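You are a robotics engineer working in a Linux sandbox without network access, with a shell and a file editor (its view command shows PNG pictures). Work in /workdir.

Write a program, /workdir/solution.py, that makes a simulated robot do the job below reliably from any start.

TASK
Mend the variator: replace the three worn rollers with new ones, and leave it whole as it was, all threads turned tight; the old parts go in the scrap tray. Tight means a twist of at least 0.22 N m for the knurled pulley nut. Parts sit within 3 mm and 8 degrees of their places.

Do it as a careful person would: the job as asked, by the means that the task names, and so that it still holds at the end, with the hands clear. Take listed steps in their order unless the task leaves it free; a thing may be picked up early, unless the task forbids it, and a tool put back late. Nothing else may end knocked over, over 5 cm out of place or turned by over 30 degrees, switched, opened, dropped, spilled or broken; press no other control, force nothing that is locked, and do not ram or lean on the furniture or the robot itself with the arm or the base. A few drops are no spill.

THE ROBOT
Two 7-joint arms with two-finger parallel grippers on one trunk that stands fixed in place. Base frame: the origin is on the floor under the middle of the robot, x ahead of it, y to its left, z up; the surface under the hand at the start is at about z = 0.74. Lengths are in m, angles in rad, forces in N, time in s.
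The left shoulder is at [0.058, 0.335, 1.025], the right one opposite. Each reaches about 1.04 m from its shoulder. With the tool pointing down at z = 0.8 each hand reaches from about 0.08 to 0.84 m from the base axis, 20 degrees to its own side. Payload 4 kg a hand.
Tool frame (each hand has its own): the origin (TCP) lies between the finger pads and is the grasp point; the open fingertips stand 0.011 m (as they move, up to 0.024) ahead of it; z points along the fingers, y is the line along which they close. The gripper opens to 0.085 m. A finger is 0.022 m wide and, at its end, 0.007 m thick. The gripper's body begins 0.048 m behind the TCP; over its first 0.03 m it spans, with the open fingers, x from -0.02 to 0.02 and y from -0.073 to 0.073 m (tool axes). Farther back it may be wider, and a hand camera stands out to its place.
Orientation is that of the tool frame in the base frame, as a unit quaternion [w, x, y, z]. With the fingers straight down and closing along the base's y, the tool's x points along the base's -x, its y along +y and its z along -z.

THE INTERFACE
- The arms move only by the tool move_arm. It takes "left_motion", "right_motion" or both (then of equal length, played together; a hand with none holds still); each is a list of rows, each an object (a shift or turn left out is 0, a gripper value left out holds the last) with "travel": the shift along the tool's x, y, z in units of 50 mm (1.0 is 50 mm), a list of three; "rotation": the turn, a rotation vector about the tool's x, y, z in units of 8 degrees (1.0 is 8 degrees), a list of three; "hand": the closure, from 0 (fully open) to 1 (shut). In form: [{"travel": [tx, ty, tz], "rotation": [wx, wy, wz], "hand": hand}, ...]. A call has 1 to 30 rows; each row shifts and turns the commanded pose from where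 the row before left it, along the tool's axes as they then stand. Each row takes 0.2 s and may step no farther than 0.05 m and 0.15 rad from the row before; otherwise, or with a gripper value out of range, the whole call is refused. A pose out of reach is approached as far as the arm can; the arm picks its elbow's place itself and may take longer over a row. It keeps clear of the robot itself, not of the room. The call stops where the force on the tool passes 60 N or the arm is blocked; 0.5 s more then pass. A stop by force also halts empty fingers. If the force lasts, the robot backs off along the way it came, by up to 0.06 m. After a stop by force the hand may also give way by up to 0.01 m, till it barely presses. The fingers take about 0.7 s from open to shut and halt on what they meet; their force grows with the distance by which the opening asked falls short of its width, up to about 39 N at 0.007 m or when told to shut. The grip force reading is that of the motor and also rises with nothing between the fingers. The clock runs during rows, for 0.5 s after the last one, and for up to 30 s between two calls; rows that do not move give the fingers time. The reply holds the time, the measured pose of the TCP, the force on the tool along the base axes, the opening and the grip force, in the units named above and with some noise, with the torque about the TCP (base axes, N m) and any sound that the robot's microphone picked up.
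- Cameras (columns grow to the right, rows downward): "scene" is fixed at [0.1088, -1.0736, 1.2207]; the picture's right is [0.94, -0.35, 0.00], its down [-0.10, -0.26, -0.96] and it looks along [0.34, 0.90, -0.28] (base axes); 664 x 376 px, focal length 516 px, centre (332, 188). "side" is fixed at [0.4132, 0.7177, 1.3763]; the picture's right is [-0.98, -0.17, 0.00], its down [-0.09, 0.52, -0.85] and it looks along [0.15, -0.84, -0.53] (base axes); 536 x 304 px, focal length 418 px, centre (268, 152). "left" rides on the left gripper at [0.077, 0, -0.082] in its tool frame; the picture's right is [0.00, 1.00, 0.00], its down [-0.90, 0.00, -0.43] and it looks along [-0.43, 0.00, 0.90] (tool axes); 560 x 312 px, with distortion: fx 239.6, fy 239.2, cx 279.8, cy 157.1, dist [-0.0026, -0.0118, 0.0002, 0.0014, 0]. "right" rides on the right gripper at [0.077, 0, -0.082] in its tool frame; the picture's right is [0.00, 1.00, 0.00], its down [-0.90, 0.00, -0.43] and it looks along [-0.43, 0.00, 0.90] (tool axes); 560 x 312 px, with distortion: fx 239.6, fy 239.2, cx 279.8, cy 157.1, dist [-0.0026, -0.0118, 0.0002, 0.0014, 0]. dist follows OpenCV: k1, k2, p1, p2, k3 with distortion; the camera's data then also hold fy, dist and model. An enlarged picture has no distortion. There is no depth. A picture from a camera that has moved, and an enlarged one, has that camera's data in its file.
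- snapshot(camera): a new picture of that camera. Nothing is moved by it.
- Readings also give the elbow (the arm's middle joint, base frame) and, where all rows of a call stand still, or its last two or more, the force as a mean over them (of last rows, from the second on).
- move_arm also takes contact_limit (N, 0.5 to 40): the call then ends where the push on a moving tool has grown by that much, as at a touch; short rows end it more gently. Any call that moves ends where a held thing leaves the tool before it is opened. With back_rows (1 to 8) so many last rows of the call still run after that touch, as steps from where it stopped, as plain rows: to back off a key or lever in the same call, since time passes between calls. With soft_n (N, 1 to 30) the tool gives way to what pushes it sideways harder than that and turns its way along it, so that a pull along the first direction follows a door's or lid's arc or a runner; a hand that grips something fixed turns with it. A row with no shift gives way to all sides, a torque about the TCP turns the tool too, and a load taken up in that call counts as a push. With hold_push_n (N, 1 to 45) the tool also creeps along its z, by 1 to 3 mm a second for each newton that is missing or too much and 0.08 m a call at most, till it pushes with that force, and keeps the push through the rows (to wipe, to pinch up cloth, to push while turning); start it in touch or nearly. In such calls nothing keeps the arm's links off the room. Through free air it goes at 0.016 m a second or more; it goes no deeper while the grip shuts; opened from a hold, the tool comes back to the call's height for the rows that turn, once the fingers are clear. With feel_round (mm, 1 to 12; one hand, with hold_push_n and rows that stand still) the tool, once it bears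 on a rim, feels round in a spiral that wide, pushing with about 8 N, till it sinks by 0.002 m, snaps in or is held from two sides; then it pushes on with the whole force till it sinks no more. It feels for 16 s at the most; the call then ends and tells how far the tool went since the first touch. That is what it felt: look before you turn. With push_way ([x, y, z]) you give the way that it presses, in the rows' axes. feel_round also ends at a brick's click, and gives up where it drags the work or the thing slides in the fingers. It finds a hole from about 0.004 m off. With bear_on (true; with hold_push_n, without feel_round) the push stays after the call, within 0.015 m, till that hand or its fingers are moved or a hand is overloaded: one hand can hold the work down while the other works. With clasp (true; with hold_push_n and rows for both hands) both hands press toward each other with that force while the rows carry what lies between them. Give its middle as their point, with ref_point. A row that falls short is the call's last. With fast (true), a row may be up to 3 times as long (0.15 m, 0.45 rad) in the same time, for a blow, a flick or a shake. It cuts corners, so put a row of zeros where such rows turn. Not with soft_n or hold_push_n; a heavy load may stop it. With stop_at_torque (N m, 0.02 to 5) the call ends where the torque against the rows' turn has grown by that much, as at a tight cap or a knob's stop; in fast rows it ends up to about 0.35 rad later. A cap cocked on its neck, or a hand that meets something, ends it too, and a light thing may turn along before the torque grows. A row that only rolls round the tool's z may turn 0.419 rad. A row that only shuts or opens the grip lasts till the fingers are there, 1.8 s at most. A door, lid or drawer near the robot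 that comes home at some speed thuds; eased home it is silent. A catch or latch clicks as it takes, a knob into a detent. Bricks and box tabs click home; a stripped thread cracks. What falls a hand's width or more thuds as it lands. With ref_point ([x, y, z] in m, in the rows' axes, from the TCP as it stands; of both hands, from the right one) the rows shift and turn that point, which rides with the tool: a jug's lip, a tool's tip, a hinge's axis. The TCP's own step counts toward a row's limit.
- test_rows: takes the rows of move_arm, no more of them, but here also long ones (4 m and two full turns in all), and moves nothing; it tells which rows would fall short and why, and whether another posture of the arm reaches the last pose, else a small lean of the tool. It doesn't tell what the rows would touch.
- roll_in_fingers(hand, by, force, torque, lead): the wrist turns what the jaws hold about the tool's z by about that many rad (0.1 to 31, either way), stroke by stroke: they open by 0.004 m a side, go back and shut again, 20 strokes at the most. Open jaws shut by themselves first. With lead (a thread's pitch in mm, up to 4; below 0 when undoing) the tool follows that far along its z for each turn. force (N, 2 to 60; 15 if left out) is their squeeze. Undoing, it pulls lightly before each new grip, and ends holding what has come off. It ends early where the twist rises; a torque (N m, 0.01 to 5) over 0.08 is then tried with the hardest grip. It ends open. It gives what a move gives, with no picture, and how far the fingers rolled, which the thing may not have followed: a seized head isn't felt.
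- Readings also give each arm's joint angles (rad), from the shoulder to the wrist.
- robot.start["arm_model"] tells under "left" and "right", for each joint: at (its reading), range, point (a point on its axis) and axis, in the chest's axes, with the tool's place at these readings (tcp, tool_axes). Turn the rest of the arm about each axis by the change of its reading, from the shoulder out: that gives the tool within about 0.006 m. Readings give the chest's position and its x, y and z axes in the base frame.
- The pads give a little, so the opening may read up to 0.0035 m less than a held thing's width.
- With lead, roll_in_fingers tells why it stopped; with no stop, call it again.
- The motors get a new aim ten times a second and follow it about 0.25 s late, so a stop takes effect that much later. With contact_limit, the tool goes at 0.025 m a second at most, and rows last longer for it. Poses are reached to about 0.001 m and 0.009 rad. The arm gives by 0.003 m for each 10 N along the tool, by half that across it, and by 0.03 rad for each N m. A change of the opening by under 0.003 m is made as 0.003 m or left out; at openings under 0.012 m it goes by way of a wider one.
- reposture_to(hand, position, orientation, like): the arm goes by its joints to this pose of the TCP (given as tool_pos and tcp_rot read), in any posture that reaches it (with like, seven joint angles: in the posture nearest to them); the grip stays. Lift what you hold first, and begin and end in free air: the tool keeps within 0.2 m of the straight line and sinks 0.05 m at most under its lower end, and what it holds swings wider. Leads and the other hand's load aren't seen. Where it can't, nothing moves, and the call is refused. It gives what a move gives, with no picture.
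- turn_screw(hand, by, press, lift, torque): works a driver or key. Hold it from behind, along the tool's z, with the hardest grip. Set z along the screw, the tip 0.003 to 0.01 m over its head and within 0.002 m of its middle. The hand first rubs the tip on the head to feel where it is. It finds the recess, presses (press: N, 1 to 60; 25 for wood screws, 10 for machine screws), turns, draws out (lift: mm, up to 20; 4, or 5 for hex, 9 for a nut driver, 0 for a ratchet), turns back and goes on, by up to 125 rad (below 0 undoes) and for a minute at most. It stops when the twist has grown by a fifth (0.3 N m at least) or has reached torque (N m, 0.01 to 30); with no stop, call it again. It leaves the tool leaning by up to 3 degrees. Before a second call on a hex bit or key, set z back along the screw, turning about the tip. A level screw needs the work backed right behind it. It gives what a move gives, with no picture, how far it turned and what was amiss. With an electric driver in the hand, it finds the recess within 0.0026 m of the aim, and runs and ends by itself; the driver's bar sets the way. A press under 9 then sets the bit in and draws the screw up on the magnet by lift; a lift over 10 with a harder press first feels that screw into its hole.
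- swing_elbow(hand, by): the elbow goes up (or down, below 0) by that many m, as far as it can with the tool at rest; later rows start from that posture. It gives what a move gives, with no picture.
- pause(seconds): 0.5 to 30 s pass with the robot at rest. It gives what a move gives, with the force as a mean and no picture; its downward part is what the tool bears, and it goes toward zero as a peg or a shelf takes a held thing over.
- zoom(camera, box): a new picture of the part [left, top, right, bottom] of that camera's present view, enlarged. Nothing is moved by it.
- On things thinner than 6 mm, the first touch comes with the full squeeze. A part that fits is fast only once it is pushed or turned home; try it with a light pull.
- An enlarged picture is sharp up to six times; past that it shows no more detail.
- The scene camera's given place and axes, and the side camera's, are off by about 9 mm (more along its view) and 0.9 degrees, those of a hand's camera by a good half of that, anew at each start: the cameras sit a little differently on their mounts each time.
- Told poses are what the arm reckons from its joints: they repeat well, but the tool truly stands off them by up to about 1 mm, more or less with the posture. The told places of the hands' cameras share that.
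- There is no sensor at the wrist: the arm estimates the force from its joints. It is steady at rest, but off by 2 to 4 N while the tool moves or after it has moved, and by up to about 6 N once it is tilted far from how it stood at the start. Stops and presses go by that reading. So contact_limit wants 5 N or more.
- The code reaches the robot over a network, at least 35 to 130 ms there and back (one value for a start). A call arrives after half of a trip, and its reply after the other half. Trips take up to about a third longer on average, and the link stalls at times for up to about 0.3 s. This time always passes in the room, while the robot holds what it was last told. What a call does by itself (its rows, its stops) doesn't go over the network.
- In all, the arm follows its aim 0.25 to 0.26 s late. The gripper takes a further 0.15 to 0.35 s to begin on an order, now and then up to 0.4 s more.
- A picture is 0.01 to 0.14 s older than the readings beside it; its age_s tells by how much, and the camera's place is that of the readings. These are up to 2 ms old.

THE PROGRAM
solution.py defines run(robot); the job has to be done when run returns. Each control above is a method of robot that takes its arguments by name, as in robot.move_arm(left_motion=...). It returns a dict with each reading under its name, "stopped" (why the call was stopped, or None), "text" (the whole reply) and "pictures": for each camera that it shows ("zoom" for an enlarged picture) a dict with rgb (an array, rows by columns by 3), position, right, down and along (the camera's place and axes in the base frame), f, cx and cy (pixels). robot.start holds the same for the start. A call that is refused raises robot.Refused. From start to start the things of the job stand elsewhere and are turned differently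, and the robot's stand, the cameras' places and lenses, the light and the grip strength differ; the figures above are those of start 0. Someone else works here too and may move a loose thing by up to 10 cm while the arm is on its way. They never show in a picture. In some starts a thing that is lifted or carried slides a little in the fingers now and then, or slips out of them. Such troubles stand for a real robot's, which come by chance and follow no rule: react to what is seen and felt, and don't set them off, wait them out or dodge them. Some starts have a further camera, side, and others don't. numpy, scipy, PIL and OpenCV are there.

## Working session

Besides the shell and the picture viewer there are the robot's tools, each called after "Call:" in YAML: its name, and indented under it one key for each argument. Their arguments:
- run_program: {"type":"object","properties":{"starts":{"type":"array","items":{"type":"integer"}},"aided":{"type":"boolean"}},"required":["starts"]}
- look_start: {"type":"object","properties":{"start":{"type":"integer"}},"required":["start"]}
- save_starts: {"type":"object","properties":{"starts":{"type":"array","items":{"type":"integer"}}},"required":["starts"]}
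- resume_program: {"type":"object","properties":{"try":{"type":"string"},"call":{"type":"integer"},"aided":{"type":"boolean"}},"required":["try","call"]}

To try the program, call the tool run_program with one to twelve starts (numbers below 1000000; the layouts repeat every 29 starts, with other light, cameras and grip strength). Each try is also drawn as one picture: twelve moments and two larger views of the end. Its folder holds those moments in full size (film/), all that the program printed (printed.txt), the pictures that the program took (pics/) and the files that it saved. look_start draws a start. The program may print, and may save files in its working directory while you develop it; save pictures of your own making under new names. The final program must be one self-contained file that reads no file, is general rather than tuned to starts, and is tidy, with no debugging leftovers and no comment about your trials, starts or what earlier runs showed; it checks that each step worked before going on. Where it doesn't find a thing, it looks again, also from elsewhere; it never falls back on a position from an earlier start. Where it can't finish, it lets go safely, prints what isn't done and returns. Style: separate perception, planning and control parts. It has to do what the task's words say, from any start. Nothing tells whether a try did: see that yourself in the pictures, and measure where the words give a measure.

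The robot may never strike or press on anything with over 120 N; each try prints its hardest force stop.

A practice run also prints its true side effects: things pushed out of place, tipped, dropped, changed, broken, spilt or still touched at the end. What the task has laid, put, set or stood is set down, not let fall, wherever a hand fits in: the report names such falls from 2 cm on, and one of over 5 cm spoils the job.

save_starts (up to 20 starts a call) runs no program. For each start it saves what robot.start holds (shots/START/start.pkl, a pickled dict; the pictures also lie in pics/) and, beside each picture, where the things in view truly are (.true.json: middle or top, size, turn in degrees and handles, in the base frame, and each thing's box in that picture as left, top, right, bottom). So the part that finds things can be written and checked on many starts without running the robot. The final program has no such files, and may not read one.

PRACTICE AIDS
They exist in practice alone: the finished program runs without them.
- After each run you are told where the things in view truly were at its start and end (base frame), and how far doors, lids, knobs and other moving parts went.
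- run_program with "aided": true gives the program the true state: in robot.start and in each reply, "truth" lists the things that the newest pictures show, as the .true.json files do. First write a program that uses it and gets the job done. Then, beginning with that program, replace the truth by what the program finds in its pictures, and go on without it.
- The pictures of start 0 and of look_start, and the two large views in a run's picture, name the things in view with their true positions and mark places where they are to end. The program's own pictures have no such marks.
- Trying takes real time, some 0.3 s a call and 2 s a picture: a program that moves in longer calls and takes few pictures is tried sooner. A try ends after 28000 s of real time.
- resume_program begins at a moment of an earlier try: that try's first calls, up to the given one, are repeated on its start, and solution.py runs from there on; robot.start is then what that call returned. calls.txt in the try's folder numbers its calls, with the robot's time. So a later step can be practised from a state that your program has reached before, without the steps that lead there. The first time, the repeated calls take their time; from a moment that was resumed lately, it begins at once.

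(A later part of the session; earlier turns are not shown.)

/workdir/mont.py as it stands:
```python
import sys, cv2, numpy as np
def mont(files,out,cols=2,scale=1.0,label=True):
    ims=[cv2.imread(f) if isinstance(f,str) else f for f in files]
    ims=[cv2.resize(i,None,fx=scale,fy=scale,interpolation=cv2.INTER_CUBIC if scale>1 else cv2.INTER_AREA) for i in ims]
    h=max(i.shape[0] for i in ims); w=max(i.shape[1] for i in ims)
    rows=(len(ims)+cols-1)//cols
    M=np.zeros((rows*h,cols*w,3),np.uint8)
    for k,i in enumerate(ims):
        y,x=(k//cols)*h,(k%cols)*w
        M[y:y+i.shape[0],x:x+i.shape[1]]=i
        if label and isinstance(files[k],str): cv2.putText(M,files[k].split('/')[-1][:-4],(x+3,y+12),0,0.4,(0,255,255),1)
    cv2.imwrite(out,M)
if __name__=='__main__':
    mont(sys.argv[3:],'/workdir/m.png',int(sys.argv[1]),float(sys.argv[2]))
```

Call:
run_program:
  starts: [135,136,137,138,139,140,141,142,143,144,145,146]

```text
start 135: the program ran to its end; ended at 851 s after 292 calls; force stops 0; side effects: none; picture: runs/044_start135/film.png
truly, at the start (base frame, m): blue roller middle [0.503, -0.028, 0.752], turned -36.0 degrees; blue roller middle [0.581, -0.162, 0.751], turned -100.0 degrees; yellow roller middle [0.66, 0.248, 0.801], turned 90.0 degrees; blue roller middle [0.7, 0.097, 0.751], turned -27.0 degrees; yellow roller middle [0.627, 0.191, 0.801], turned -150.0 degrees; ramp plate middle [0.661, 0.21, 0.822], turned -90.0 degrees; knurled pulley nut middle [0.66, 0.21, 0.838], turned -90.0 degrees; worn roller middle [0.66, 0.172, 0.801], turned -90.0 degrees; worn roller middle [0.627, 0.229, 0.801], turned 150.0 degrees; scrap tray top [0.693, -0.033, 0.744], turned -98.0 degrees; roller cradle middle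 [0.591, -0.004, 0.745], turned -101.0 degrees; scrap tray middle [0.693, -0.033, 0.754], turned -98.0 degrees; roller cradle middle [0.73, 0.43, 0.745], turned -90.0 degrees
truly, at the end (base frame, m): blue roller middle [0.693, 0.229, 0.801], turned 30.0 degrees; blue roller middle [0.66, 0.173, 0.801], turned -90.0 degrees; yellow roller middle [0.66, 0.248, 0.801], turned 90.0 degrees; yellow roller middle [0.627, 0.191, 0.801], turned -150.0 degrees; ramp plate middle [0.66, 0.21, 0.822], turned -90.0 degrees; knurled pulley nut middle [0.66, 0.21, 0.838], turned -112.0 degrees; worn roller middle [0.691, -0.049, 0.755], turned -89.0 degrees; worn roller middle [0.68, -0.003, 0.755], turned 0.0 degrees; worn roller middle [0.719, -0.008, 0.755], turned -180.0 degrees; scrap tray top [0.693, -0.033, 0.744], turned -98.0 degrees; roller cradle middle [0.73, 0.43, 0.745], turned -90.0 degrees

start 136: the program ran to its end; ended at 834 s after 278 calls; force stops 0; side effects: none; picture: runs/044_start136/film.png
truly, at the start (base frame, m): blue roller middle [0.513, -0.014, 0.751], turned 71.0 degrees; yellow roller middle [0.643, 0.041, 0.801], turned -30.0 degrees; blue roller middle [0.408, -0.125, 0.751], turned -171.0 degrees; blue roller middle [0.49, 0.077, 0.751], turned -154.0 degrees; yellow roller middle [0.577, 0.041, 0.801], turned -150.0 degrees; ramp plate middle [0.611, 0.06, 0.822], turned -90.0 degrees; knurled pulley nut middle [0.61, 0.06, 0.838], turned -90.0 degrees; worn roller middle [0.61, 0.022, 0.801], turned -90.0 degrees; scrap tray top [0.627, -0.106, 0.744], turned -101.0 degrees; roller cradle middle [0.54, -0.16, 0.745], turned -90.0 degrees; scrap tray middle [0.627, -0.106, 0.754], turned -101.0 degrees
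truly, at the end (base frame, m): blue roller middle [0.577, 0.079, 0.801], turned 150.0 degrees; yellow roller middle [0.643, 0.041, 0.801], turned -30.0 degrees; blue roller middle [0.61, 0.022, 0.801], turned 90.0 degrees; blue roller middle [0.643, 0.079, 0.801], turned -150.0 degrees; yellow roller middle [0.577, 0.041, 0.801], turned -150.0 degrees; ramp plate middle [0.611, 0.06, 0.822], turned -90.0 degrees; knurled pulley nut middle [0.61, 0.06, 0.838], turned -98.0 degrees; worn roller middle [0.604, -0.129, 0.755], turned 0.0 degrees; worn roller middle [0.635, -0.066, 0.755], turned 68.0 degrees; worn roller middle [0.63, -0.092, 0.755], turned 68.0 degrees; scrap tray top [0.627, -0.106, 0.744], turned -101.0 degrees; roller cradle middle [0.68, 0.28, 0.745], turned -90.0 degrees

start 137: the program ran to its end; ended at 831 s after 281 calls; force stops 0; side effects: none; picture: runs/044_start137/film.png
truly, at the start (base frame, m): blue roller middle [0.635, 0.044, 0.751], turned -20.0 degrees; blue roller middle [0.405, -0.061, 0.751], turned 31.0 degrees; blue roller middle [0.54, -0.209, 0.751], turned 62.0 degrees; yellow roller middle [0.627, 0.141, 0.801], turned -150.0 degrees; ramp plate middle [0.66, 0.16, 0.822], turned -90.0 degrees; knurled pulley nut middle [0.66, 0.16, 0.838], turned -90.0 degrees; worn roller middle [0.66, 0.122, 0.801], turned -90.0 degrees; worn roller middle [0.627, 0.179, 0.801], turned 150.0 degrees; scrap tray top [0.686, -0.062, 0.744], turned -96.0 degrees; roller cradle middle [0.73, 0.38, 0.745], turned -90.0 degrees; roller cradle middle [0.59, -0.06, 0.745], turned -90.0 degrees
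truly, at the end (base frame, m): blue roller middle [0.627, 0.179, 0.801], turned -30.0 degrees; yellow roller middle [0.693, 0.141, 0.801], turned -30.0 degrees; blue roller middle [0.693, 0.179, 0.801], turned 30.0 degrees; blue roller middle [0.66, 0.123, 0.801], turned 90.0 degrees; yellow roller middle [0.627, 0.141, 0.801], turned -150.0 degrees; ramp plate middle [0.66, 0.16, 0.822], turned -90.0 degrees; knurled pulley nut middle [0.66, 0.16, 0.838], turned -91.0 degrees; worn roller middle [0.686, -0.078, 0.755], turned -67.0 degrees; worn roller middle [0.672, -0.032, 0.755], turned 0.0 degrees; worn roller middle [0.711, -0.036, 0.755], turned -180.0 degrees; scrap tray top [0.686, -0.062, 0.744], turned -96.0 degrees; roller cradle middle [0.73, 0.38, 0.745], turned -90.0 degrees

start 138: the program ran to its end; ended at 917 s after 311 calls; force stops 0; side effects: none; picture: runs/044_start138/film.png
truly, at the start (base frame, m): blue roller middle [0.746, 0.074, 0.751], turned 163.0 degrees; blue roller middle [0.407, -0.159, 0.749], turned 3.0 degrees; yellow roller middle [0.61, 0.098, 0.801], turned 90.0 degrees; blue roller middle [0.501, 0.161, 0.751], turned 80.0 degrees; yellow roller middle [0.577, 0.041, 0.801], turned -150.0 degrees; ramp plate middle [0.61, 0.06, 0.822], turned -90.0 degrees; knurled pulley nut middle [0.61, 0.06, 0.838], turned -90.0 degrees; worn roller middle [0.577, 0.079, 0.801], turned 150.0 degrees; scrap tray top [0.646, -0.166, 0.744], turned -90.0 degrees; roller cradle middle [0.68, 0.28, 0.745], turned -90.0 degrees; roller cradle middle [0.417, -0.062, 0.745], turned -104.0 degrees; scrap tray middle [0.646, -0.166, 0.754], turned -90.0 degrees
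truly, at the end (base frame, m): blue roller middle [0.61, 0.023, 0.801], turned 90.0 degrees; yellow roller middle [0.643, 0.041, 0.801], turned -30.0 degrees; blue roller middle [0.577, 0.08, 0.801], turned -30.0 degrees; yellow roller middle [0.61, 0.098, 0.801], turned 90.0 degrees; blue roller middle [0.643, 0.079, 0.801], turned -149.0 degrees; ramp plate middle [0.611, 0.06, 0.822], turned -90.0 degrees; knurled pulley nut middle [0.61, 0.06, 0.838], turned -123.0 degrees; worn roller middle [0.644, -0.201, 0.756], turned -68.0 degrees; worn roller middle [0.648, -0.141, 0.755], turned -90.0 degrees; worn roller middle [0.647, -0.165, 0.755], turned 90.0 degrees; scrap tray top [0.646, -0.166, 0.744], turned -90.0 degrees; roller cradle middle [0.68, 0.28, 0.745], turned -90.0 degrees
Trying again: the place for the worn roller is not free.

start 139: the program ran to its end; ended at 995 s after 352 calls; force stops 0; side effects: none; picture: runs/044_start139/film.png
truly, at the start (base frame, m): blue roller middle [0.763, 0.049, 0.751], turned -88.0 degrees; yellow roller middle [0.693, -0.059, 0.801], turned -30.0 degrees; blue roller middle [0.789, -0.041, 0.751], turned 25.0 degrees; blue roller middle [0.753, -0.134, 0.751], turned 5.0 degrees; yellow roller middle [0.627, -0.059, 0.801], turned -150.0 degrees; ramp plate middle [0.661, -0.04, 0.822], turned -90.0 degrees; knurled pulley nut middle [0.66, -0.04, 0.838], turned -90.0 degrees; worn roller middle [0.66, -0.078, 0.801], turned -90.0 degrees; worn roller middle [0.627, -0.021, 0.801], turned 150.0 degrees; scrap tray top [0.511, -0.073, 0.744], turned -64.0 degrees; roller cradle middle [0.73, 0.18, 0.745], turned -90.0 degrees; scrap tray middle [0.511, -0.073, 0.754], turned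 -64.0 degrees; roller cradle middle [0.59, -0.26, 0.745], turned -90.0 degrees
truly, at the end (base frame, m): blue roller middle [0.66, -0.078, 0.801], turned -90.0 degrees; yellow roller middle [0.693, -0.059, 0.801], turned -30.0 degrees; blue roller middle [0.627, -0.021, 0.801], turned -30.0 degrees; blue roller middle [0.692, -0.021, 0.801], turned 30.0 degrees; yellow roller middle [0.627, -0.059, 0.801], turned -150.0 degrees; ramp plate middle [0.66, -0.04, 0.822], turned -90.0 degrees; knurled pulley nut middle [0.66, -0.04, 0.838], turned -145.0 degrees; worn roller middle [0.512, -0.074, 0.755], turned -67.0 degrees; worn roller middle [0.541, -0.09, 0.755], turned 45.0 degrees; worn roller middle [0.517, -0.04, 0.755], turned -157.0 degrees; scrap tray top [0.511, -0.073, 0.744], turned -64.0 degrees; roller cradle middle [0.59, -0.26, 0.745], turned -90.0 degrees; roller cradle middle [0.78, -0.26, 0.745], turned -90.0 degrees
Trying again: the new roller has been moved.
Trying again: the new roller is not where it was.

start 140: the program ran to its end; ended at 896 s after 301 calls; force stops 0; side effects: none; picture: runs/044_start140/film.png
truly, at the start (base frame, m): blue roller middle [0.523, -0.216, 0.751], turned 77.0 degrees; blue roller middle [0.634, 0.174, 0.751], turned 49.0 degrees; blue roller middle [0.48, -0.098, 0.751], turned 25.0 degrees; yellow roller middle [0.627, 0.041, 0.801], turned -150.0 degrees; ramp plate middle [0.661, 0.06, 0.822], turned -90.0 degrees; knurled pulley nut middle [0.66, 0.06, 0.838], turned -90.0 degrees; worn roller middle [0.66, 0.022, 0.801], turned -90.0 degrees; worn roller middle [0.627, 0.079, 0.801], turned 150.0 degrees; scrap tray top [0.67, -0.186, 0.744], turned 87.0 degrees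; roller cradle middle [0.59, -0.16, 0.745], turned -90.0 degrees; roller cradle middle [0.73, 0.28, 0.745], turned -90.0 degrees; scrap tray middle [0.67, -0.186, 0.754], turned 87.0 degrees
truly, at the end (base frame, m): blue roller middle [0.66, 0.023, 0.801], turned 90.0 degrees; blue roller middle [0.693, 0.079, 0.801], turned 30.0 degrees; blue roller middle [0.627, 0.079, 0.801], turned -30.0 degrees; yellow roller middle [0.627, 0.041, 0.801], turned -150.0 degrees; ramp plate middle [0.66, 0.06, 0.822], turned -90.0 degrees; knurled pulley nut middle [0.66, 0.06, 0.838], turned 55.0 degrees; worn roller middle [0.67, -0.229, 0.755], turned -67.0 degrees; worn roller middle [0.668, -0.152, 0.756], turned -67.0 degrees; worn roller middle [0.671, -0.186, 0.755], turned 113.0 degrees; scrap tray top [0.67, -0.186, 0.744], turned 87.0 degrees; roller cradle middle [0.73, 0.28, 0.745], turned -90.0 degrees
Trying again: the new roller slipped out of the fingers.

start 141: the program ran to its end; ended at 6243 s after 747 calls; force stops 0; side effects: none; picture: runs/044_start141/film.png
truly, at the start (base frame, m): blue roller middle [0.55, 0.076, 0.751], turned 82.0 degrees; blue roller middle [0.68, -0.162, 0.751], turned 90.0 degrees; yellow roller middle [0.66, 0.198, 0.801], turned 90.0 degrees; blue roller middle [0.536, -0.172, 0.751], turned -6.0 degrees; yellow roller middle [0.627, 0.141, 0.801], turned -150.0 degrees; ramp plate middle [0.661, 0.16, 0.822], turned -90.0 degrees; knurled pulley nut middle [0.66, 0.16, 0.838], turned -90.0 degrees; worn roller middle [0.627, 0.179, 0.801], turned 150.0 degrees; scrap tray top [0.683, -0.011, 0.744], turned -73.0 degrees; roller cradle middle [0.59, -0.06, 0.745], turned -90.0 degrees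; roller cradle middle [0.73, 0.38, 0.745], turned -90.0 degrees
truly, at the end (base frame, m): blue roller middle [0.692, 0.179, 0.801], turned -150.0 degrees; blue roller middle [0.661, 0.123, 0.801], turned 90.0 degrees; yellow roller middle [0.66, 0.198, 0.801], turned 90.0 degrees; blue roller middle [0.628, 0.179, 0.801], turned -30.0 degrees; ramp plate middle [0.66, 0.16, 0.822], turned -91.0 degrees; knurled pulley nut middle [0.66, 0.16, 0.838], turned 97.0 degrees; worn roller middle [0.669, -0.032, 0.755], turned -135.0 degrees; worn roller middle [0.657, 0.01, 0.755], turned -157.0 degrees; scrap tray top [0.683, -0.011, 0.744], turned -73.0 degrees; roller cradle middle [0.73, 0.38, 0.745], turned -90.0 degrees
Trying again: the nut slipped out of the fingers.
Trying again: the new roller has been moved.
Trying again: the new roller is not where it was.
Trying again: the nut does not run down tight.
Trying again: the nut does not run down tight.
Trying again: the nut does not run down tight.
Trying again: the nut does not run down tight.
Trying again: the nut does not run down tight.
Trying again: the nut does not run down tight.
Trying again: the nut does not run down tight.
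Not done: the nut is not tight. Reason: the nut does not run down tight.

start 142: the program ran to its end; ended at 847 s after 278 calls; force stops 0; side effects: none; picture: runs/044_start142/film.png
truly, at the start (base frame, m): blue roller middle [0.576, -0.182, 0.751], turned -79.0 degrees; blue roller middle [0.525, 0.014, 0.751], turned 108.0 degrees; blue roller middle [0.511, 0.163, 0.751], turned 27.0 degrees; yellow roller middle [0.627, 0.141, 0.801], turned -150.0 degrees; ramp plate middle [0.661, 0.16, 0.822], turned -90.0 degrees; knurled pulley nut middle [0.66, 0.16, 0.838], turned -90.0 degrees; worn roller middle [0.66, 0.122, 0.801], turned -90.0 degrees; scrap tray top [0.69, -0.084, 0.744], turned -79.0 degrees; roller cradle middle [0.59, -0.06, 0.745], turned -90.0 degrees; scrap tray middle [0.69, -0.084, 0.754], turned -79.0 degrees; roller cradle middle [0.73, 0.38, 0.745], turned -90.0 degrees
truly, at the end (base frame, m): blue roller middle [0.66, 0.123, 0.801], turned -90.0 degrees; blue roller middle [0.627, 0.178, 0.801], turned 150.0 degrees; blue roller middle [0.694, 0.179, 0.801], turned 30.0 degrees; yellow roller middle [0.627, 0.141, 0.801], turned -150.0 degrees; ramp plate middle [0.661, 0.16, 0.822], turned -90.0 degrees; knurled pulley nut middle [0.66, 0.16, 0.838], turned -123.0 degrees; worn roller middle [0.703, -0.095, 0.756], turned 1.0 degrees; worn roller middle [0.706, -0.053, 0.755], turned 0.0 degrees; worn roller middle [0.667, -0.059, 0.755], turned -157.0 degrees; scrap tray top [0.69, -0.084, 0.744], turned -79.0 degrees; roller cradle middle [0.73, 0.38, 0.745], turned -90.0 degrees
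Trying again: the new roller has been moved.
Trying again: the new roller is not where it was.

start 143: the program ran to its end; ended at 873 s after 319 calls; force stops 0; side effects: none; picture: runs/044_start143/film.png
truly, at the start (base frame, m): blue roller middle [0.626, -0.209, 0.751], turned 6.0 degrees; blue roller middle [0.643, 0.062, 0.751], turned 155.0 degrees; blue roller middle [0.408, 0.092, 0.751], turned 86.0 degrees; yellow roller middle [0.627, 0.141, 0.801], turned -150.0 degrees; ramp plate middle [0.661, 0.16, 0.822], turned -90.0 degrees; knurled pulley nut middle [0.66, 0.16, 0.838], turned -90.0 degrees; worn roller middle [0.66, 0.122, 0.801], turned -90.0 degrees; worn roller middle [0.627, 0.179, 0.801], turned 150.0 degrees; scrap tray top [0.698, -0.033, 0.744], turned -92.0 degrees; roller cradle middle [0.73, 0.38, 0.745], turned -90.0 degrees; roller cradle middle [0.59, -0.06, 0.745], turned -90.0 degrees
truly, at the end (base frame, m): blue roller middle [0.66, 0.123, 0.801], turned -90.0 degrees; blue roller middle [0.628, 0.179, 0.801], turned 150.0 degrees; blue roller middle [0.693, 0.179, 0.801], turned -150.0 degrees; yellow roller middle [0.627, 0.141, 0.801], turned -150.0 degrees; ramp plate middle [0.661, 0.16, 0.822], turned -90.0 degrees; knurled pulley nut middle [0.66, 0.16, 0.838], turned -123.0 degrees; worn roller middle [0.721, -0.021, 0.755], turned -23.0 degrees; worn roller middle [0.7, 0.009, 0.755], turned 68.0 degrees; worn roller middle [0.679, -0.033, 0.755], turned 158.0 degrees; scrap tray top [0.698, -0.033, 0.744], turned -92.0 degrees; roller cradle middle [0.73, 0.38, 0.745], turned -90.0 degrees
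Trying again: the plate has been moved.
Trying again: the plate is not where it was.

start 144: the program ran to its end; ended at 847 s after 293 calls; force stops 0; side effects: none; picture: runs/044_start144/film.png
truly, at the start (base frame, m): blue roller middle [0.722, -0.213, 0.751], turned 134.0 degrees; blue roller middle [0.723, 0.246, 0.751], turned 151.0 degrees; blue roller middle [0.527, 0.046, 0.751], turned -18.0 degrees; yellow roller middle [0.677, 0.091, 0.801], turned -150.0 degrees; ramp plate middle [0.711, 0.11, 0.822], turned -90.0 degrees; knurled pulley nut middle [0.71, 0.11, 0.838], turned -90.0 degrees; worn roller middle [0.71, 0.072, 0.801], turned -90.0 degrees; worn roller middle [0.677, 0.129, 0.801], turned 150.0 degrees; scrap tray top [0.726, -0.109, 0.744], turned -81.0 degrees; roller cradle middle [0.64, -0.11, 0.745], turned -90.0 degrees; scrap tray middle [0.726, -0.109, 0.754], turned -81.0 degrees; roller cradle middle [0.78, 0.33, 0.745], turned -90.0 degrees
truly, at the end (base frame, m): blue roller middle [0.71, 0.073, 0.801], turned 90.0 degrees; yellow roller middle [0.743, 0.091, 0.801], turned -30.0 degrees; blue roller middle [0.678, 0.129, 0.801], turned 150.0 degrees; blue roller middle [0.744, 0.13, 0.801], turned 30.0 degrees; yellow roller middle [0.677, 0.091, 0.801], turned -150.0 degrees; ramp plate middle [0.711, 0.11, 0.822], turned -90.0 degrees; knurled pulley nut middle [0.71, 0.11, 0.838], turned -126.0 degrees; worn roller middle [0.731, -0.137, 0.755], turned -45.0 degrees; worn roller middle [0.718, -0.075, 0.756], turned -67.0 degrees; worn roller middle [0.706, -0.113, 0.755], turned 180.0 degrees; scrap tray top [0.726, -0.109, 0.744], turned -81.0 degrees; roller cradle middle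 [0.78, 0.33, 0.745], turned -90.0 degrees
Trying again: the new roller has been moved.
Trying again: the new roller is not where it was.

start 145: the program ran to its end; ended at 901 s after 293 calls; force stops 0; side effects: none; picture: runs/044_start145/film.png
truly, at the start (base frame, m): blue roller middle [0.551, 0.082, 0.751], turned 71.0 degrees; blue roller middle [0.798, -0.013, 0.751], turned 172.0 degrees; blue roller middle [0.418, -0.157, 0.751], turned -13.0 degrees; yellow roller middle [0.627, 0.041, 0.801], turned -150.0 degrees; ramp plate middle [0.66, 0.06, 0.822], turned -90.0 degrees; knurled pulley nut middle [0.66, 0.06, 0.838], turned -90.0 degrees; worn roller middle [0.66, 0.022, 0.801], turned -90.0 degrees; scrap tray top [0.696, -0.125, 0.744], turned -94.0 degrees; roller cradle middle [0.59, -0.16, 0.745], turned -90.0 degrees; roller cradle middle [0.73, 0.28, 0.745], turned -90.0 degrees; scrap tray middle [0.696, -0.125, 0.754], turned -94.0 degrees; roller cradle middle [0.78, -0.16, 0.745], turned -90.0 degrees
truly, at the end (base frame, m): blue roller middle [0.693, 0.079, 0.801], turned -150.0 degrees; blue roller middle [0.661, 0.022, 0.801], turned 90.0 degrees; blue roller middle [0.627, 0.079, 0.801], turned -30.0 degrees; yellow roller middle [0.627, 0.041, 0.801], turned -150.0 degrees; ramp plate middle [0.661, 0.061, 0.822], turned -90.0 degrees; knurled pulley nut middle [0.66, 0.06, 0.838], turned 18.0 degrees; worn roller middle [0.695, -0.153, 0.755], turned -68.0 degrees; worn roller middle [0.68, -0.096, 0.755], turned 0.0 degrees; worn roller middle [0.7, -0.112, 0.755], turned 135.0 degrees; scrap tray top [0.697, -0.125, 0.744], turned -94.0 degrees; roller cradle middle [0.73, 0.28, 0.745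], turned -90.0 degrees

start 146: the program ran to its end; ended at 882 s after 309 calls; force stops 0; side effects: none; picture: runs/044_start146/film.png
truly, at the start (base frame, m): blue roller middle [0.465, -0.079, 0.751], turned -81.0 degrees; blue roller middle [0.725, 0.151, 0.751], turned -142.0 degrees; blue roller middle [0.522, 0.063, 0.751], turned -66.0 degrees; yellow roller middle [0.577, 0.091, 0.801], turned -150.0 degrees; ramp plate middle [0.611, 0.11, 0.822], turned -90.0 degrees; knurled pulley nut middle [0.61, 0.11, 0.838], turned -90.0 degrees; worn roller middle [0.61, 0.072, 0.801], turned -90.0 degrees; scrap tray top [0.635, -0.139, 0.744], turned -91.0 degrees; roller cradle middle [0.54, -0.11, 0.745], turned -90.0 degrees; scrap tray middle [0.635, -0.139, 0.754], turned -91.0 degrees; roller cradle middle [0.73, -0.11, 0.745], turned -90.0 degrees; leaflet middle [0.893, 0.04, 0.873], turned -96.0 degrees
truly, at the end (base frame, m): blue roller middle [0.577, 0.128, 0.801], turned -30.0 degrees; blue roller middle [0.609, 0.072, 0.801], turned 90.0 degrees; blue roller middle [0.643, 0.129, 0.801], turned 31.0 degrees; yellow roller middle [0.577, 0.091, 0.801], turned -150.0 degrees; ramp plate middle [0.611, 0.11, 0.822], turned -90.0 degrees; knurled pulley nut middle [0.61, 0.11, 0.838], turned -135.0 degrees; worn roller middle [0.618, -0.152, 0.755], turned 0.0 degrees; worn roller middle [0.618, -0.111, 0.755], turned 0.0 degrees; worn roller middle [0.658, -0.11, 0.755], turned -179.0 degrees; scrap tray top [0.636, -0.139, 0.744], turned -91.0 degrees; roller cradle middle [0.68, 0.33, 0.745], turned -90.0 degrees
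```

```bash
cd /workdir; grep -n roll_in runs/044_start141/calls.txt | awk -F: '{print $2}' | head -30; sed -n 1,75p runs/044_start141/calls.txt | tr '\n' ';'; echo; ls runs/044_start141/pics | wc -l; ls runs/044_start141/pics | head -300 | grep png | tr '\n' ' '; cat dv.py
```

```text
34 111.3 s roll_in_fingers
40 186.3 s roll_in_fingers
47 261.2 s roll_in_fingers
265 677.8 s roll_in_fingers
272 757.0 s roll_in_fingers
279 835.7 s roll_in_fingers
286 914.4 s roll_in_fingers
292 990.8 s roll_in_fingers
298 1067.4 s roll_in_fingers
304 1144.4 s roll_in_fingers
311 1223.3 s roll_in_fingers
318 1301.2 s roll_in_fingers
328 1387.4 s roll_in_fingers
335 1465.6 s roll_in_fingers
342 1544.3 s roll_in_fingers
349 1623.5 s roll_in_fingers
355 1700.5 s roll_in_fingers
361 1776.7 s roll_in_fingers
367 1853.3 s roll_in_fingers
374 1932.2 s roll_in_fingers
380 2009.1 s roll_in_fingers
389 2094.0 s roll_in_fingers
396 2172.0 s roll_in_fingers
403 2250.9 s roll_in_fingers
409 2327.6 s roll_in_fingers
415 2403.9 s roll_in_fingers
422 2482.6 s roll_in_fingers
428 2559.2 s roll_in_fingers
435 2637.8 s roll_in_fingers
441 2714.1 s roll_in_fingers
1 0.1 s zoom;2 0.2 s zoom;3 3.9 s move_arm;4 6.5 s move_arm;5 6.5 s zoom;6 10.9 s move_arm;7 10.9 s zoom;8 15.9 s move_arm;9 16.0 s zoom;10 20.4 s move_arm;11 20.4 s zoom;12 24.8 s move_arm;13 24.8 s zoom;14 26.9 s move_arm;15 26.9 s zoom;16 29.4 s move_arm;17 29.4 s zoom;18 33.4 s move_arm;19 33.5 s zoom;20 35.3 s move_arm;21 35.4 s zoom;22 38.0 s move_arm;23 38.1 s zoom;24 41.1 s move_arm;25 41.2 s zoom;26 42.1 s move_arm;27 43.1 s move_arm;28 43.1 s zoom;29 44.1 s move_arm;30 45.1 s move_arm;31 45.1 s zoom;32 47.5 s move_arm;33 49.1 s move_arm;34 111.3 s roll_in_fingers;35 112.7 s move_arm;36 113.6 s move_arm;37 119.4 s move_arm;38 119.5 s zoom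;39 121.9 s move_arm;40 186.3 s roll_in_fingers;41 187.6 s move_arm;42 188.5 s move_arm;43 194.3 s move_arm;44 194.3 s zoom;45 196.7 s move_arm;46 198.3 s move_arm;47 261.2 s roll_in_fingers;48 262.5 s move_arm;49 263.4 s move_arm;50 269.2 s move_arm;51 269.3 s zoom;52 271.5 s move_arm;53 271.5 s zoom;54 273.3 s move_arm;55 275.5 s move_arm;56 276.6 s move_arm;57 278.2 s move_arm;58 279.2 s pause;59 280.8 s move_arm;60 282.3 s move_arm;61 282.3 s zoom;62 285.9 s move_arm;63 285.9 s zoom;64 287.4 s move_arm;65 287.5 s zoom;66 288.9 s move_arm;67 292.2 s move_arm;68 292.3 s zoom;69 294.1 s move_arm;70 296.4 s move_arm;71 298.2 s move_arm;72 300.9 s move_arm;73 305.1 s move_arm;74 305.1 s zoom;75 305.1 s zoom;
302
000_left.png 000_right.png 000_scene.png 000_side.png 001_zoom.png 002_zoom.png 006_zoom.png 008_zoom.png 011_zoom.png 013_zoom.png 016_zoom.png 018_zoom.png 020_zoom.png 023_zoom.png 025_zoom.png 027_zoom.png 030_zoom.png 033_zoom.png 036_zoom.png 046_zoom.png 053_zoom.png 062_zoom.png 064_zoom.png 073_zoom.png 075_zoom.png 077_zoom.png 081_zoom.png 087_zoom.png 088_zoom.png 095_zoom.png 097_zoom.png 100_zoom.png 108_zoom.png 109_zoom.png 116_zoom.png 119_zoom.png 127_zoom.png 128_zoom.png 134_zoom.png 137_zoom.png 145_zoom.png 146_zoom.png 152_zoom.png 155_zoom.png 158_zoom.png 160_zoom.png 162_zoom.png 170_zoom.png 171_zoom.png 178_zoom.png 180_zoom.png 182_zoom.png 184_zoom.png 191_zoom.png 192_zoom.png 199_zoom.png 202_zoom.png 204_zoom.png 207_zoom.png 209_zoom.png 211_zoom.png 213_zoom.png 215_zoom.png 217_zoom.png 225_zoom.png 226_zoom.png 232_zoom.png 234_zoom.png 238_zoom.png 240_zoom.png 242_zoom.png 244_zoom.png 250_zoom.png 258_zoom.png 261_zoom.png 263_zoom.png 265_zoom.png 268_zoom.png 275_zoom.png 288_zoom.png 296_zoom.png 304_zoom.png 312_zoom.png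 320_zoom.png 327_zoom.png 334_zoom.png 341_zoom.png 349_zoom.png 360_zoom.png 368_zoom.png 376_zoom.png 384_zoom.png 392_zoom.png 398_zoom.png 405_zoom.png 411_zoom.png 419_zoom.png 428_zoom.png 435_zoom.png 442_zoom.png 450_zoom.png 456_zoom.png 463_zoom.png 470_zoom.png 477_zoom.png 484_zoom.png 495_zoom.png 502_zoom.png 509_zoom.png 515_zoom.png 523_zoom.png 530_zoom.png 537_zoom.png 543_zoom.png 549_zoom.png 560_zoom.png 566_zoom.png 573_zoom.png 580_zoom.png 587_zoom.png 594_zoom.png 602_zoom.png 608_zoom.png 614_zoom.png 624_zoom.png 630_zoom.png 636_zoom.png 643_zoom.png 650_zoom.png 657_zoom.png 665_zoom.png 672_zoom.png 678_zoom.png 689_zoom.png 696_zoom.png 702_zoom.png 708_zoom.png 715_zoom.png 722_zoom.png 729_zoom.png 736_zoom.png 743_zoom.png 752_zoom.png 758_zoom.png 764_zoom.png 771_zoom.png 777_zoom.png 783_zoom.png 789_zoom.png 797_zoom.png # offline access to the views of a dev run
import pickle, json, sys
from mont import mont
exec(open('/workdir/src/a_geom.py').read()+open('/workdir/src/b_percep.py').read()+open('/workdir/src/c_plan.py').read())
np.set_printoptions(precision=4,suppress=True,linewidth=170)
class Run:
    def __init__(s,d):
        s.d='/workdir/runs/'+d; s.k=pickle.load(open(s.d+'/views.pkl','rb')); s.meta={v['n']:v for v in s.k['views']}
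        s.eyes={}
        import glob; s.files=dict(zip([v['n'] for v in s.k['views']],sorted(glob.glob(s.d+'/pics/*_zoom.png'),key=lambda f:int(f.split('/')[-1].split('_')[0]))))
        for side,e in s.k['eyes'].items():
            eye=Eye.__new__(Eye); eye.told_mount=Pose(*e['mount']); eye.bench_colour=e['colour']; eye.f=e['f']; eye.centre=e['centre']; eye.size=e['size']; eye.calibrated=True
            last=[v for v in s.k['views'] if v['side']==side][-1]; eye.error=Pose(*last['error']); eye.fingers=Pose(last.get('fingers',[0,0,0])); s.eyes[side]=eye
        s.variator=Pose(*s.k['variator']) if s.k['variator'] else None
    def pic(s,n):
        j=json.load(open(s.files[n][:-3]+'json')); j=j.get('camera',j)
        p={k:(np.array(v) if isinstance(v,list) else v) for k,v in j.items()}; p['rgb']=cv2.imread(s.files[n])[...,::-1]; return p
    def view(s,n):
        m=s.meta[n]; p=s.pic(n); e=s.eyes[m['side']]; v=View(p,e,m['tcp'] if 'tcp' in m else (camera_pose(p)@e.told_mount.inverse()).p,m['opening']); v.rgb=p['rgb']; v.n=n; v.truth=m['truth']
        v.held=m['held'] and Part(m['held'][0],Pose(*m['held'][1:])); return v
def draw(v,outline=None,pose=None,k=2,solids=()):
    im=cv2.resize(v.rgb[...,::-1].copy(),None,fx=k,fy=k,interpolation=cv2.INTER_CUBIC)
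    if outline is not None:
        e=find_edges(v,outline,pose,3); px=v.project(pose(e[0])); err=((px-e[1])*e[2]).sum(1)
        tol=max(1.0,0.0004/v.pixel_size(pose.p))
        for p,g,x in zip(px,e[3],err): cv2.circle(im,tuple(((p+.5)*k-.5).round().astype(int).tolist()),1,(0,255,0) if g and abs(x)<tol else (0,0,255) if g else (255,0,255),-1)
    for so in solids: cv2.polylines(im,[cv2.convexHull(((v.project(so.corners())+.5)*k-.5).round().astype(np.int32))],True,(0,255,255),1)
    cv2.putText(im,str(v.n),(3,14),0,.5,(0,255,255),1)
    return im
```

View /workdir/runs/044_start141/film.png

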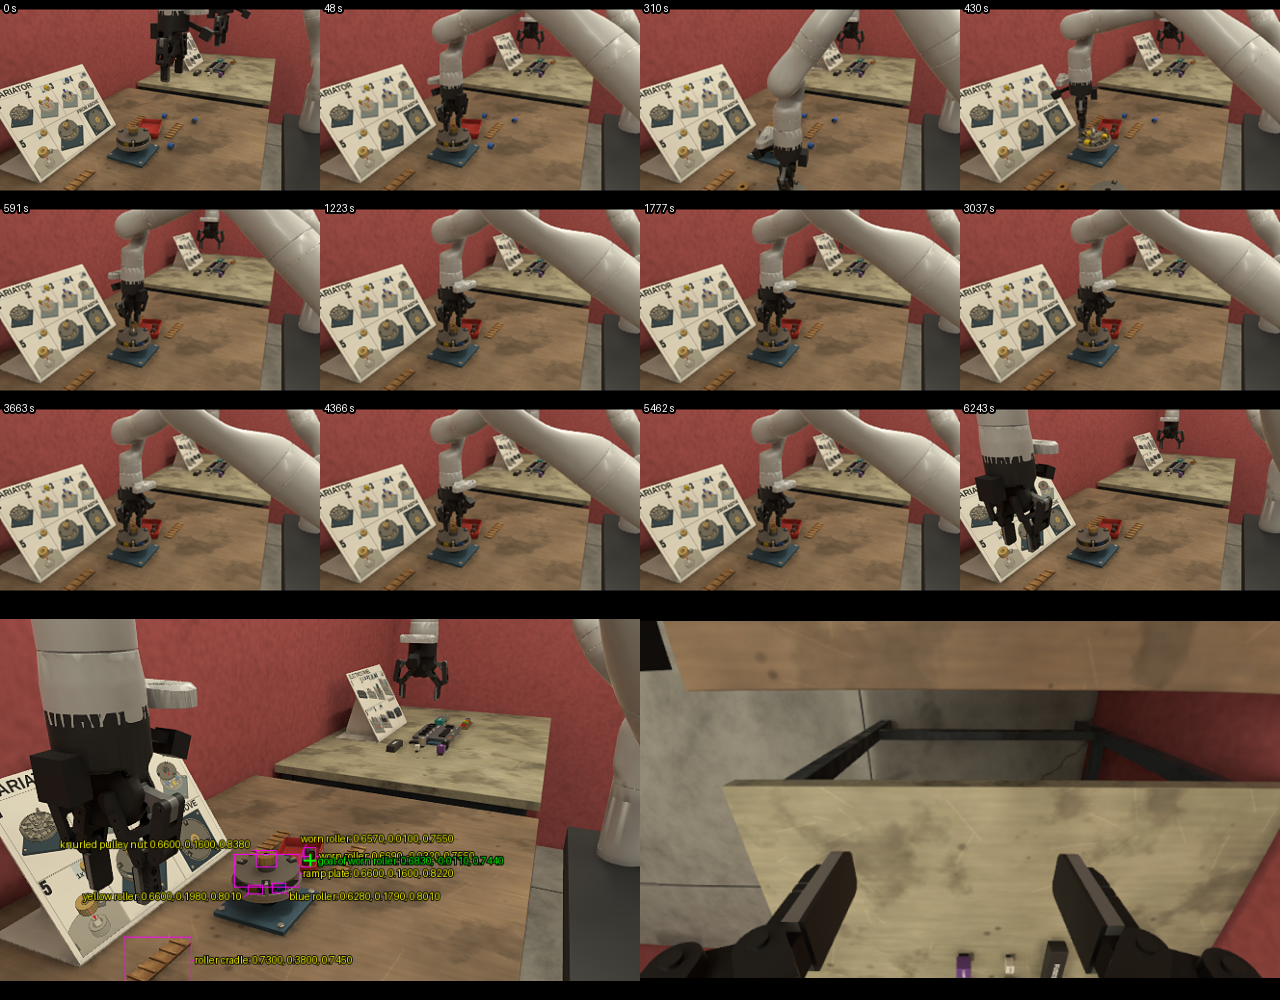

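```bash
cd /workdir && for f in x6.py x7.py x8.py; do echo "== $f"; cat $f; done; sed -n 1,235p src/z_dev.py
```

```text
== x6.py
_scoop = Job.scoop_up
def _scoop2(self, hand, plate, grasp):
    try:
        _scoop(self, hand, plate, grasp)
    finally:
        hand.robot.zoom(camera="scene", box=[100, 100, 600, 376])
        t = _S["truth"].get("ramp plate")
        if t:
            q = hand.tool.local(t[0]["centre"])
            print(f"depth true {(PLATE_R - q[2] + fingertip(0.003)) * 1000:.0f} x {q[0] * 1000:.0f} o {hand.opening:.4f}", end="; ")
Job.scoop_up = _scoop2

def EXPERIMENT(robot):
    job = Job(robot)
    while not (job.hand.held and job.hand.held.kind == "plate"):
        step = job.next_step()
        try:
            step[0](*step[1:])
        except Trouble:
            job.recover(False)
    hand, scene = job.hand, job.scene
    for cycle in range(6):
        robot.zoom(camera="scene", box=[100, 100, 600, 376])
        nut = scene.loose("nut")[0]
        hand.travel(Pose([*nut.pose.p[:2], 0.9], attitude(hand.reach.facing(nut.pose.p))))
        robot.zoom(camera="scene", box=[0, 0, 664, 376])
        point = np.array(_S["truth"].get("knurled pulley nut", [{"centre": nut.pose.p}])[0]["centre"]) * [1, 1, 0] + (scene.bench_z + NUT_TOP) * UP
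        nut.pose.p[:2] = point[:2]
        job.check_hold(hand)
        lying_there = Pose.upright(point, (hand.tool @ hand.held.pose).yaw)
        goal = lying_there @ hand.held.pose.inverse()
        hand.slide(goal.shifted(0.02 * UP)); hand.touch(goal.shifted(-0.002 * UP)); hand.open(0.045); hand.back_off()
        fake = Part("plate", lying_there @ Pose(PLATE_TOP * UP, rotation([np.pi, 0, 0])))
        scene.parts = [p for p in scene.parts if p is not nut] + [fake]
        try:
            job.scoop_up(hand, fake, hand.plan.any_grasp(fake))
            scene.parts.append(nut)
            job.lay_flat(hand)
        except (Trouble, robot.Refused) as trouble:
            print("staging:", trouble)
            scene.parts += [nut] * (nut not in scene.parts)
            job.recover(False)
        print("\ncycle", cycle, end=": ")
        for _ in range(9):
            plates = scene.loose("plate")
            if plates and plates[0].pose.R[2, 2] > 0.99 and not job.helper.held and not hand.held:
                step = job.take_loose, plates[0]
            elif hand.held and hand.held.pose.tilt < 0.5 and hand.held is not job.misfit:
                print("OK", end="")
                break
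            else:
                job.channels_checked, scene.channels = True, scene.channels or ["worn roller", "sound roller"] * 3
                step = job.next_step()
            try:
                step[0](*step[1:])
            except (Trouble, robot.Refused) as trouble:
                print(f"[{step[0].__name__}: {str(trouble)[:50]}]", end=" ")
                job.recover(False)
        else:
            break
    print()
    _S["brief"].clear()
== x7.py
def EXPERIMENT(robot):
    job = Job(robot)
    trouble = job.run()
    hand = job.hand
    if job.tight:
        nut = job.hover_over("nut")
        grasp = flat_grasp(nut, hand.reach.facing(nut.pose.p))
        hand.arrive(grasp.tool)
        hand.send([{"hand": 1.0}, {}, {}])
        out = [(round(hand.readings[hand.side + "_wrist_torque"][2], 2), round(hand.joints[6], 3))]
        for sign in (1,) * 10 + (-1,) * 30:
            hand.send([row(turn=sign * 0.008 * UP), row(), row(), row()])
            out.append((round(hand.readings[hand.side + "_wrist_torque"][2], 2), round(hand.joints[6], 3)))
        _log("TORQUE", out)
        print("torque", out[0][0], min(o[0] for o in out), max(o[0] for o in out))
        hand.open(grasp.opening); hand.back_off()
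    job.withdraw()
    print(trouble, job.undone())
== x8.py
def EXPERIMENT(robot):
    job = Job(robot)
    job.find_variator()
    hand = job.hand
    hand.travel(job.over_axis("nut").hover)
    nut = job.hover_over("nut")
    grasp = flat_grasp(nut, hand.reach.facing(nut.pose.p))
    def yaw():
        hand.send([row()])
        return _S["truth"]["knurled pulley nut"][0]["yaw"]
    for torque in (0.15, 0.22, 0.3, 0.4, 0.4, 0.5, 0.6, 1.0, 2.0):
        hand.open(grasp.opening)
        hand.arrive(grasp.tool)
        stop = hand.spin(3, torque)
        text = [l for l in hand.readings["text"].split("\n") if l.startswith(("fingers rolled", "strokes", "sound"))]
        print(torque, yaw(), [t.split(": ")[-1] for t in text], stop[-28:], end=" | ")
    hand.open(grasp.opening); hand.back_off()
# ---- development tracing ----
import pickle as _pickle, time as _time, traceback as _tb, functools as _ft
np.set_printoptions(precision=4, suppress=True, linewidth=200)
STOP_AFTER = None
_S = {"t": 0.0, "depth": 0, "truth": {}, "n": 0, "job": None, "views": [], "brief": []}
_LOG = open("log.txt", "w")
EXPERIMENT = None


def _fmt(x):
    if isinstance(x, Pose):
        return f"P({x.p[0]:.4f},{x.p[1]:.4f},{x.p[2]:.4f}|y{np.degrees(x.yaw):.1f} zaxis{np.round(x.R[:, 2], 3)})"
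    if isinstance(x, Part):
        return f"{x.kind}:{_fmt(x.pose)}"
    if isinstance(x, Hand):
        return x.side
    if isinstance(x, Grasp):
        return f"G({_fmt(x.tool)} o{x.opening:.3f} w{x.width:.3f})"
    if isinstance(x, View):
        return f"V{getattr(x, 'number', '?')}"
    if isinstance(x, (float, np.floating)):
        return f"{x:.4f}"
    if isinstance(x, (list, tuple)):
        return "[" + ", ".join(_fmt(v) for v in x[:6]) + "]"
    if callable(x) or isinstance(x, (Job, Planner, Outline, Scene)):
        return "."
    return "mask" if isinstance(x, np.ndarray) and x.size > 50 else str(x)


def _log(*a):
    _LOG.write((f"{_S['t']:6.1f} #{_S['n']:<4d}" + " " * _S["depth"] + " ".join(map(str, a))).replace(" zaxis[0. 0. 1.]", "").replace(" zaxis[ 0.  0. -1.]", "").replace(" -> None", "") + "\n")
    _LOG.flush()
    if a[0] in ("!! TROUBLE", "CRASH", "END"):
        _S["brief"].append(f"{_S['t']:.0f}s " + " ".join(map(str, a)).replace("!! TROUBLE ", "")[-200:])


def _trace(owner, name, enter=True, after=None):
    fn = owner[name] if isinstance(owner, dict) else getattr(owner, name)

    @_ft.wraps(fn)
    def wrapper(*a, **k):
        args = " ".join(s for s in map(_fmt, a) if s != ".")
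        if enter:
            _log(name, args)
        _S["depth"] += 1
        t0 = _time.process_time()
        try:
            out = fn(*a, **k)
        except Trouble as e:
            if not getattr(e, "logged", False):
                _log("!! TROUBLE", name, e, _S.get("shut", "") if name == "grip" else "")
                e.logged = True
            raise
        except RECKONING_ERRORS as e:
            if not getattr(e, "logged", False):
                _log("CRASH", _tb.format_exc())
                e.logged = True
            raise
        finally:
            _S["depth"] -= 1
        if not enter:
            _log(name, args, "->", _fmt(out), after(out, *a) if after else "", f"({_time.process_time() - t0:.1f}s)")
        elif out is not None or after:
            _log(name, "->", _fmt(out), after(out, *a) if after else "")
        if name == STOP_AFTER:
            raise SystemExit
        return out
    if isinstance(owner, dict):
        owner[name] = wrapper
    else:
        setattr(owner, name, wrapper)


_TRUE = {"new roller": "blue roller", "worn roller": "worn roller", "nut": "knurled pulley nut", "plate": "ramp plate"}


def _true(kind, p):
    c = [t for t in _S["truth"].get(_TRUE[kind], [])]
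    if not c:
        return ""
    t = min(c, key=lambda t: np.linalg.norm(np.array(t["centre"]) - p))
    dz = {"nut": 0.007, "plate": 0.0085}.get(kind, 0)
    return f"TRUE err_mm {np.round((p + dz * UP - t['centre']) * 1000, 1)} yaw {t['yaw']} tilt {t['tilt']}"


class _Spy:
    def __init__(self, robot):
        self._r = robot

    def __getattr__(self, name):
        a = getattr(self._r, name)
        if name in ("start", "Refused") or not callable(a):
            return a

        def call(**k):
            r = a(**k)
            _S["n"] += 1
            _S["t"] = r.get("time", _S["t"])
            if name == "move_arm" and [m for key, m in k.items() if key.endswith("_motion")][0][0].get("hand") == 1.0:
                _S["shut"] = r[[key for key in k if key.endswith("_motion")][0][:-6] + "grip_width"]
            if "truth" in r:
                _S["truth"] = {}
                for t in r["truth"]:
                    if "centre" in t:
                        _S["truth"].setdefault(t["name"], []).append(t)
            extra = [l for l in r["text"].split("\n") if name != "zoom"
                     and not l.startswith(("left_", "right_", "chest", "time", "truth")) and "joints allow" not in l and "as much as was asked" not in l]
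            if extra:
                _log("  >>", name, extra)
            if name == "zoom":
                _S["last_pic"] = r["pictures"]["zoom"]
            return r
        return call


_look = Hand.look


def _look2(self, *a, **k):
    v = _look(self, *a, **k)
    v.number = _S["n"]
    _S["views"].append(dict(n=_S["n"], tcp=self.told.p, side=self.side, opening=self.opening, held=self.held and (self.held.kind, self.held.pose.p, self.held.pose.R),
                            error=(self.eye.error.p, self.eye.error.R), fingers=self.eye.fingers.p, cal=self.eye.calibrated, truth=_S["truth"]))
    return v


Hand.look = _look2
_h = lambda out, h, *a: f"at {_fmt(h.tool)} tw{h.twist:.2f}/{h.reach.twist(h.tool):.2f} o{h.opening:.4f} F{h.readings[h.side + '_contact_force']}"
for _n in [n for n in vars(Job) if not n.startswith("_") and n not in ("run", "renewed", "over_axis", "missing", "next_step", "step_with", "undone", "forget")]:
    _trace(Job, _n)
_trace(Hand, "travel", False, _h)
_play, _arrive = Hand.play, Hand.arrive


def _play2(self, poses, **k):
    out = _play(self, poses, **k)
    _S.setdefault("errs", []).append(np.round(poses[-1].local(self.tool.p) * 1000, 1) if poses else None)
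    return out


def _arrive2(self, goal, *a):
    _S["errs"] = []
    _arrive(self, goal, *a)
    _log("arrive", _fmt(goal), "errs", *_S["errs"])


INJECT = {}
HELPER = False
_send, _play3 = Hand.send, _play2


def _play4(self, poses, **k):
    if INJECT and self.held and not k:
        rng = _S.setdefault("rng", np.random.default_rng(int(abs(self.robot.start["right_tool_pos"][0]) * 1e4) + INJECT["seed"]))
        if not hasattr(self.held, "doom"):
            self.held.doom = rng.random() < INJECT[self.held.kind] and _S.get("drops", 0) < INJECT["most"] and (INJECT.get("near", 0.1) if rng.random() < INJECT.get("share", 0.8) else 9)
        near = [i for i, p in enumerate(poses[:27]) if INJECT.get("from", -1) < apart(p.p, _S["job"].scene.variator.p) < self.held.doom]
        if near and len(poses) > 8:
            _S["drop_row"], _S["drops"] = int(rng.choice(near)), _S.get("drops", 0) + 1
    return _play3(self, poses, **k)


def _send2(self, rows, **k):
    i = _S.pop("drop_row", None)
    if i is not None:
        rows = rows[:i + 3]
        rows[i]["hand"] = 1 - (self.opening + 0.012) / FULL_OPENING
        self.robot.move_arm(**{self.side + "_motion": rows})
        self.robot.pause(seconds=2)
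        t = _S["truth"].get(_TRUE[self.held.kind], [])
        _log("DROP", self.held.kind, "row", i, "variator", _S["job"].scene.variator.p, [(x["centre"], x["tilt"]) for x in t])
        rows, k = [{"hand": 1.0}, {}], {}
    return _send(self, rows, **k)


Hand.play, Hand.arrive, Hand.send = _play4, _arrive2, _send2
for _n in ("grip", "spin", "swing_over", "feel_in", "press_and_turn", "pull"):
    _trace(Hand, _n, False, _h)
_trace(Hand, "touch", False, lambda o, h, g, *a: f"err_mm {np.round(g.local(h.tool.p) * 1000, 1)} F{h.readings[h.side + '_contact_force']}")
_G = globals()
_trace(_G, "spot_variator", False)
_trace(_G, "sight_variator", False, lambda o, v, ol, g: f"agree {agreement([v], ol, o):.2f}")
_trace(_G, "calibrate", False, lambda o, vs, ol, ss: f"eye {vs[0].eye.error.p * 1000} {rotation_vector(vs[0].eye.error.R)} " + _true("nut", o[0].p + NUT_SEAT * UP))
_trace(_G, "on_axis", False, lambda o, v, k, s: f"agree {agreement([v], FLAT_OUTLINES[k], o):.2f} " + _true(k, o.p) if o else "")
_trace(_G, "locate", False, lambda o, p, *a: _true(p.kind, o.p) if o else "")
_trace(_G, "locate_again", False, lambda o, p, *a: _true(p.kind, o.p) if o else "")
_trace(_G, "locate_held", False, lambda o, p, v: _true(p.kind, v.tool(o.p)) if o else "")
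_trace(_G, "slot_contents", False)
_trace(_G, "sight_fingers", False)
_trace(_G, "spot_plate", False)
_trace(_G, "match_plate", False, lambda o, vs, *a: f"agree {agreement(vs, PLATE_OUTLINE, o):.2f} " + _true("plate", o.p) if o else "")
_trace(_G, "spot_drum", False, lambda o, vs, k, *a: _true(k, o.p) if o else "")
_trace(Scene, "note_in_place", False)
_trace(_G, "looks_free", False)
_trace(Scene, "note", False, lambda o, s, v, *a: f"tray {_fmt(s.tray)} leaflet {s.leaflet and _fmt(s.leaflet.pose(-s.leaflet.half * [1, 0, 1]))} " + " ".join(f"{p.kind[0:3]}{np.round(p.pose.p[:2], 3)}" for p in s.parts))
_ends, _any = Planner.ends_grasp, Planner.any_grasp


def _barred(self, part):
    job = _S["job"]
    if HELPER and self is job.hand.plan and part.kind == "new roller":
        far = _S.setdefault("far", min(job.scene.loose("new roller"), key=lambda p: apart(p.middle, job.helper.reach.shoulder)).middle)
        return apart(far, part.middle) < 0.015


Planner.ends_grasp = lambda self, part, *a: None if _barred(self, part) else _ends(self, part, *a)
Planner.any_grasp = lambda self, part: None if _barred(self, part) else _any(self, part)
_trace(Planner, "any_grasp", False)
_trace(Planner, "pinch", False)
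_trace(Planner, "laying_spot", False)
_run, _init = run, Job.__init__


def _init2(self, robot):
    _init(self, robot)
    _S["job"] = self


Job.__init__ = _init2


def run(robot):
    try:
        (EXPERIMENT or _run)(_Spy(robot))
        _log("END")
    except SystemExit:
        _log("STOPPED EARLY")
    except Exception:
        _log("CRASH", _tb.format_exc())
    job = _S["job"]
    s = job.scene
    cv2.imwrite("map.png", np.stack([s.bare, s.seen, s.cradles], -1).astype(np.uint8) * 255)
    _pickle.dump(dict(views=_S["views"], eyes={h.side: dict(mount=(h.eye.told_mount.p, h.eye.told_mount.R), colour=h.eye.bench_colour, f=h.eye.f, centre=h.eye.centre, size=h.eye.size) for h in job.hands},
                      variator=s.variator and (s.variator.p, s.variator.R)), open("views.pkl", "wb"))
    print("; ".join(_S["brief"][:4] + _S["brief"][4:][-2:]))
```

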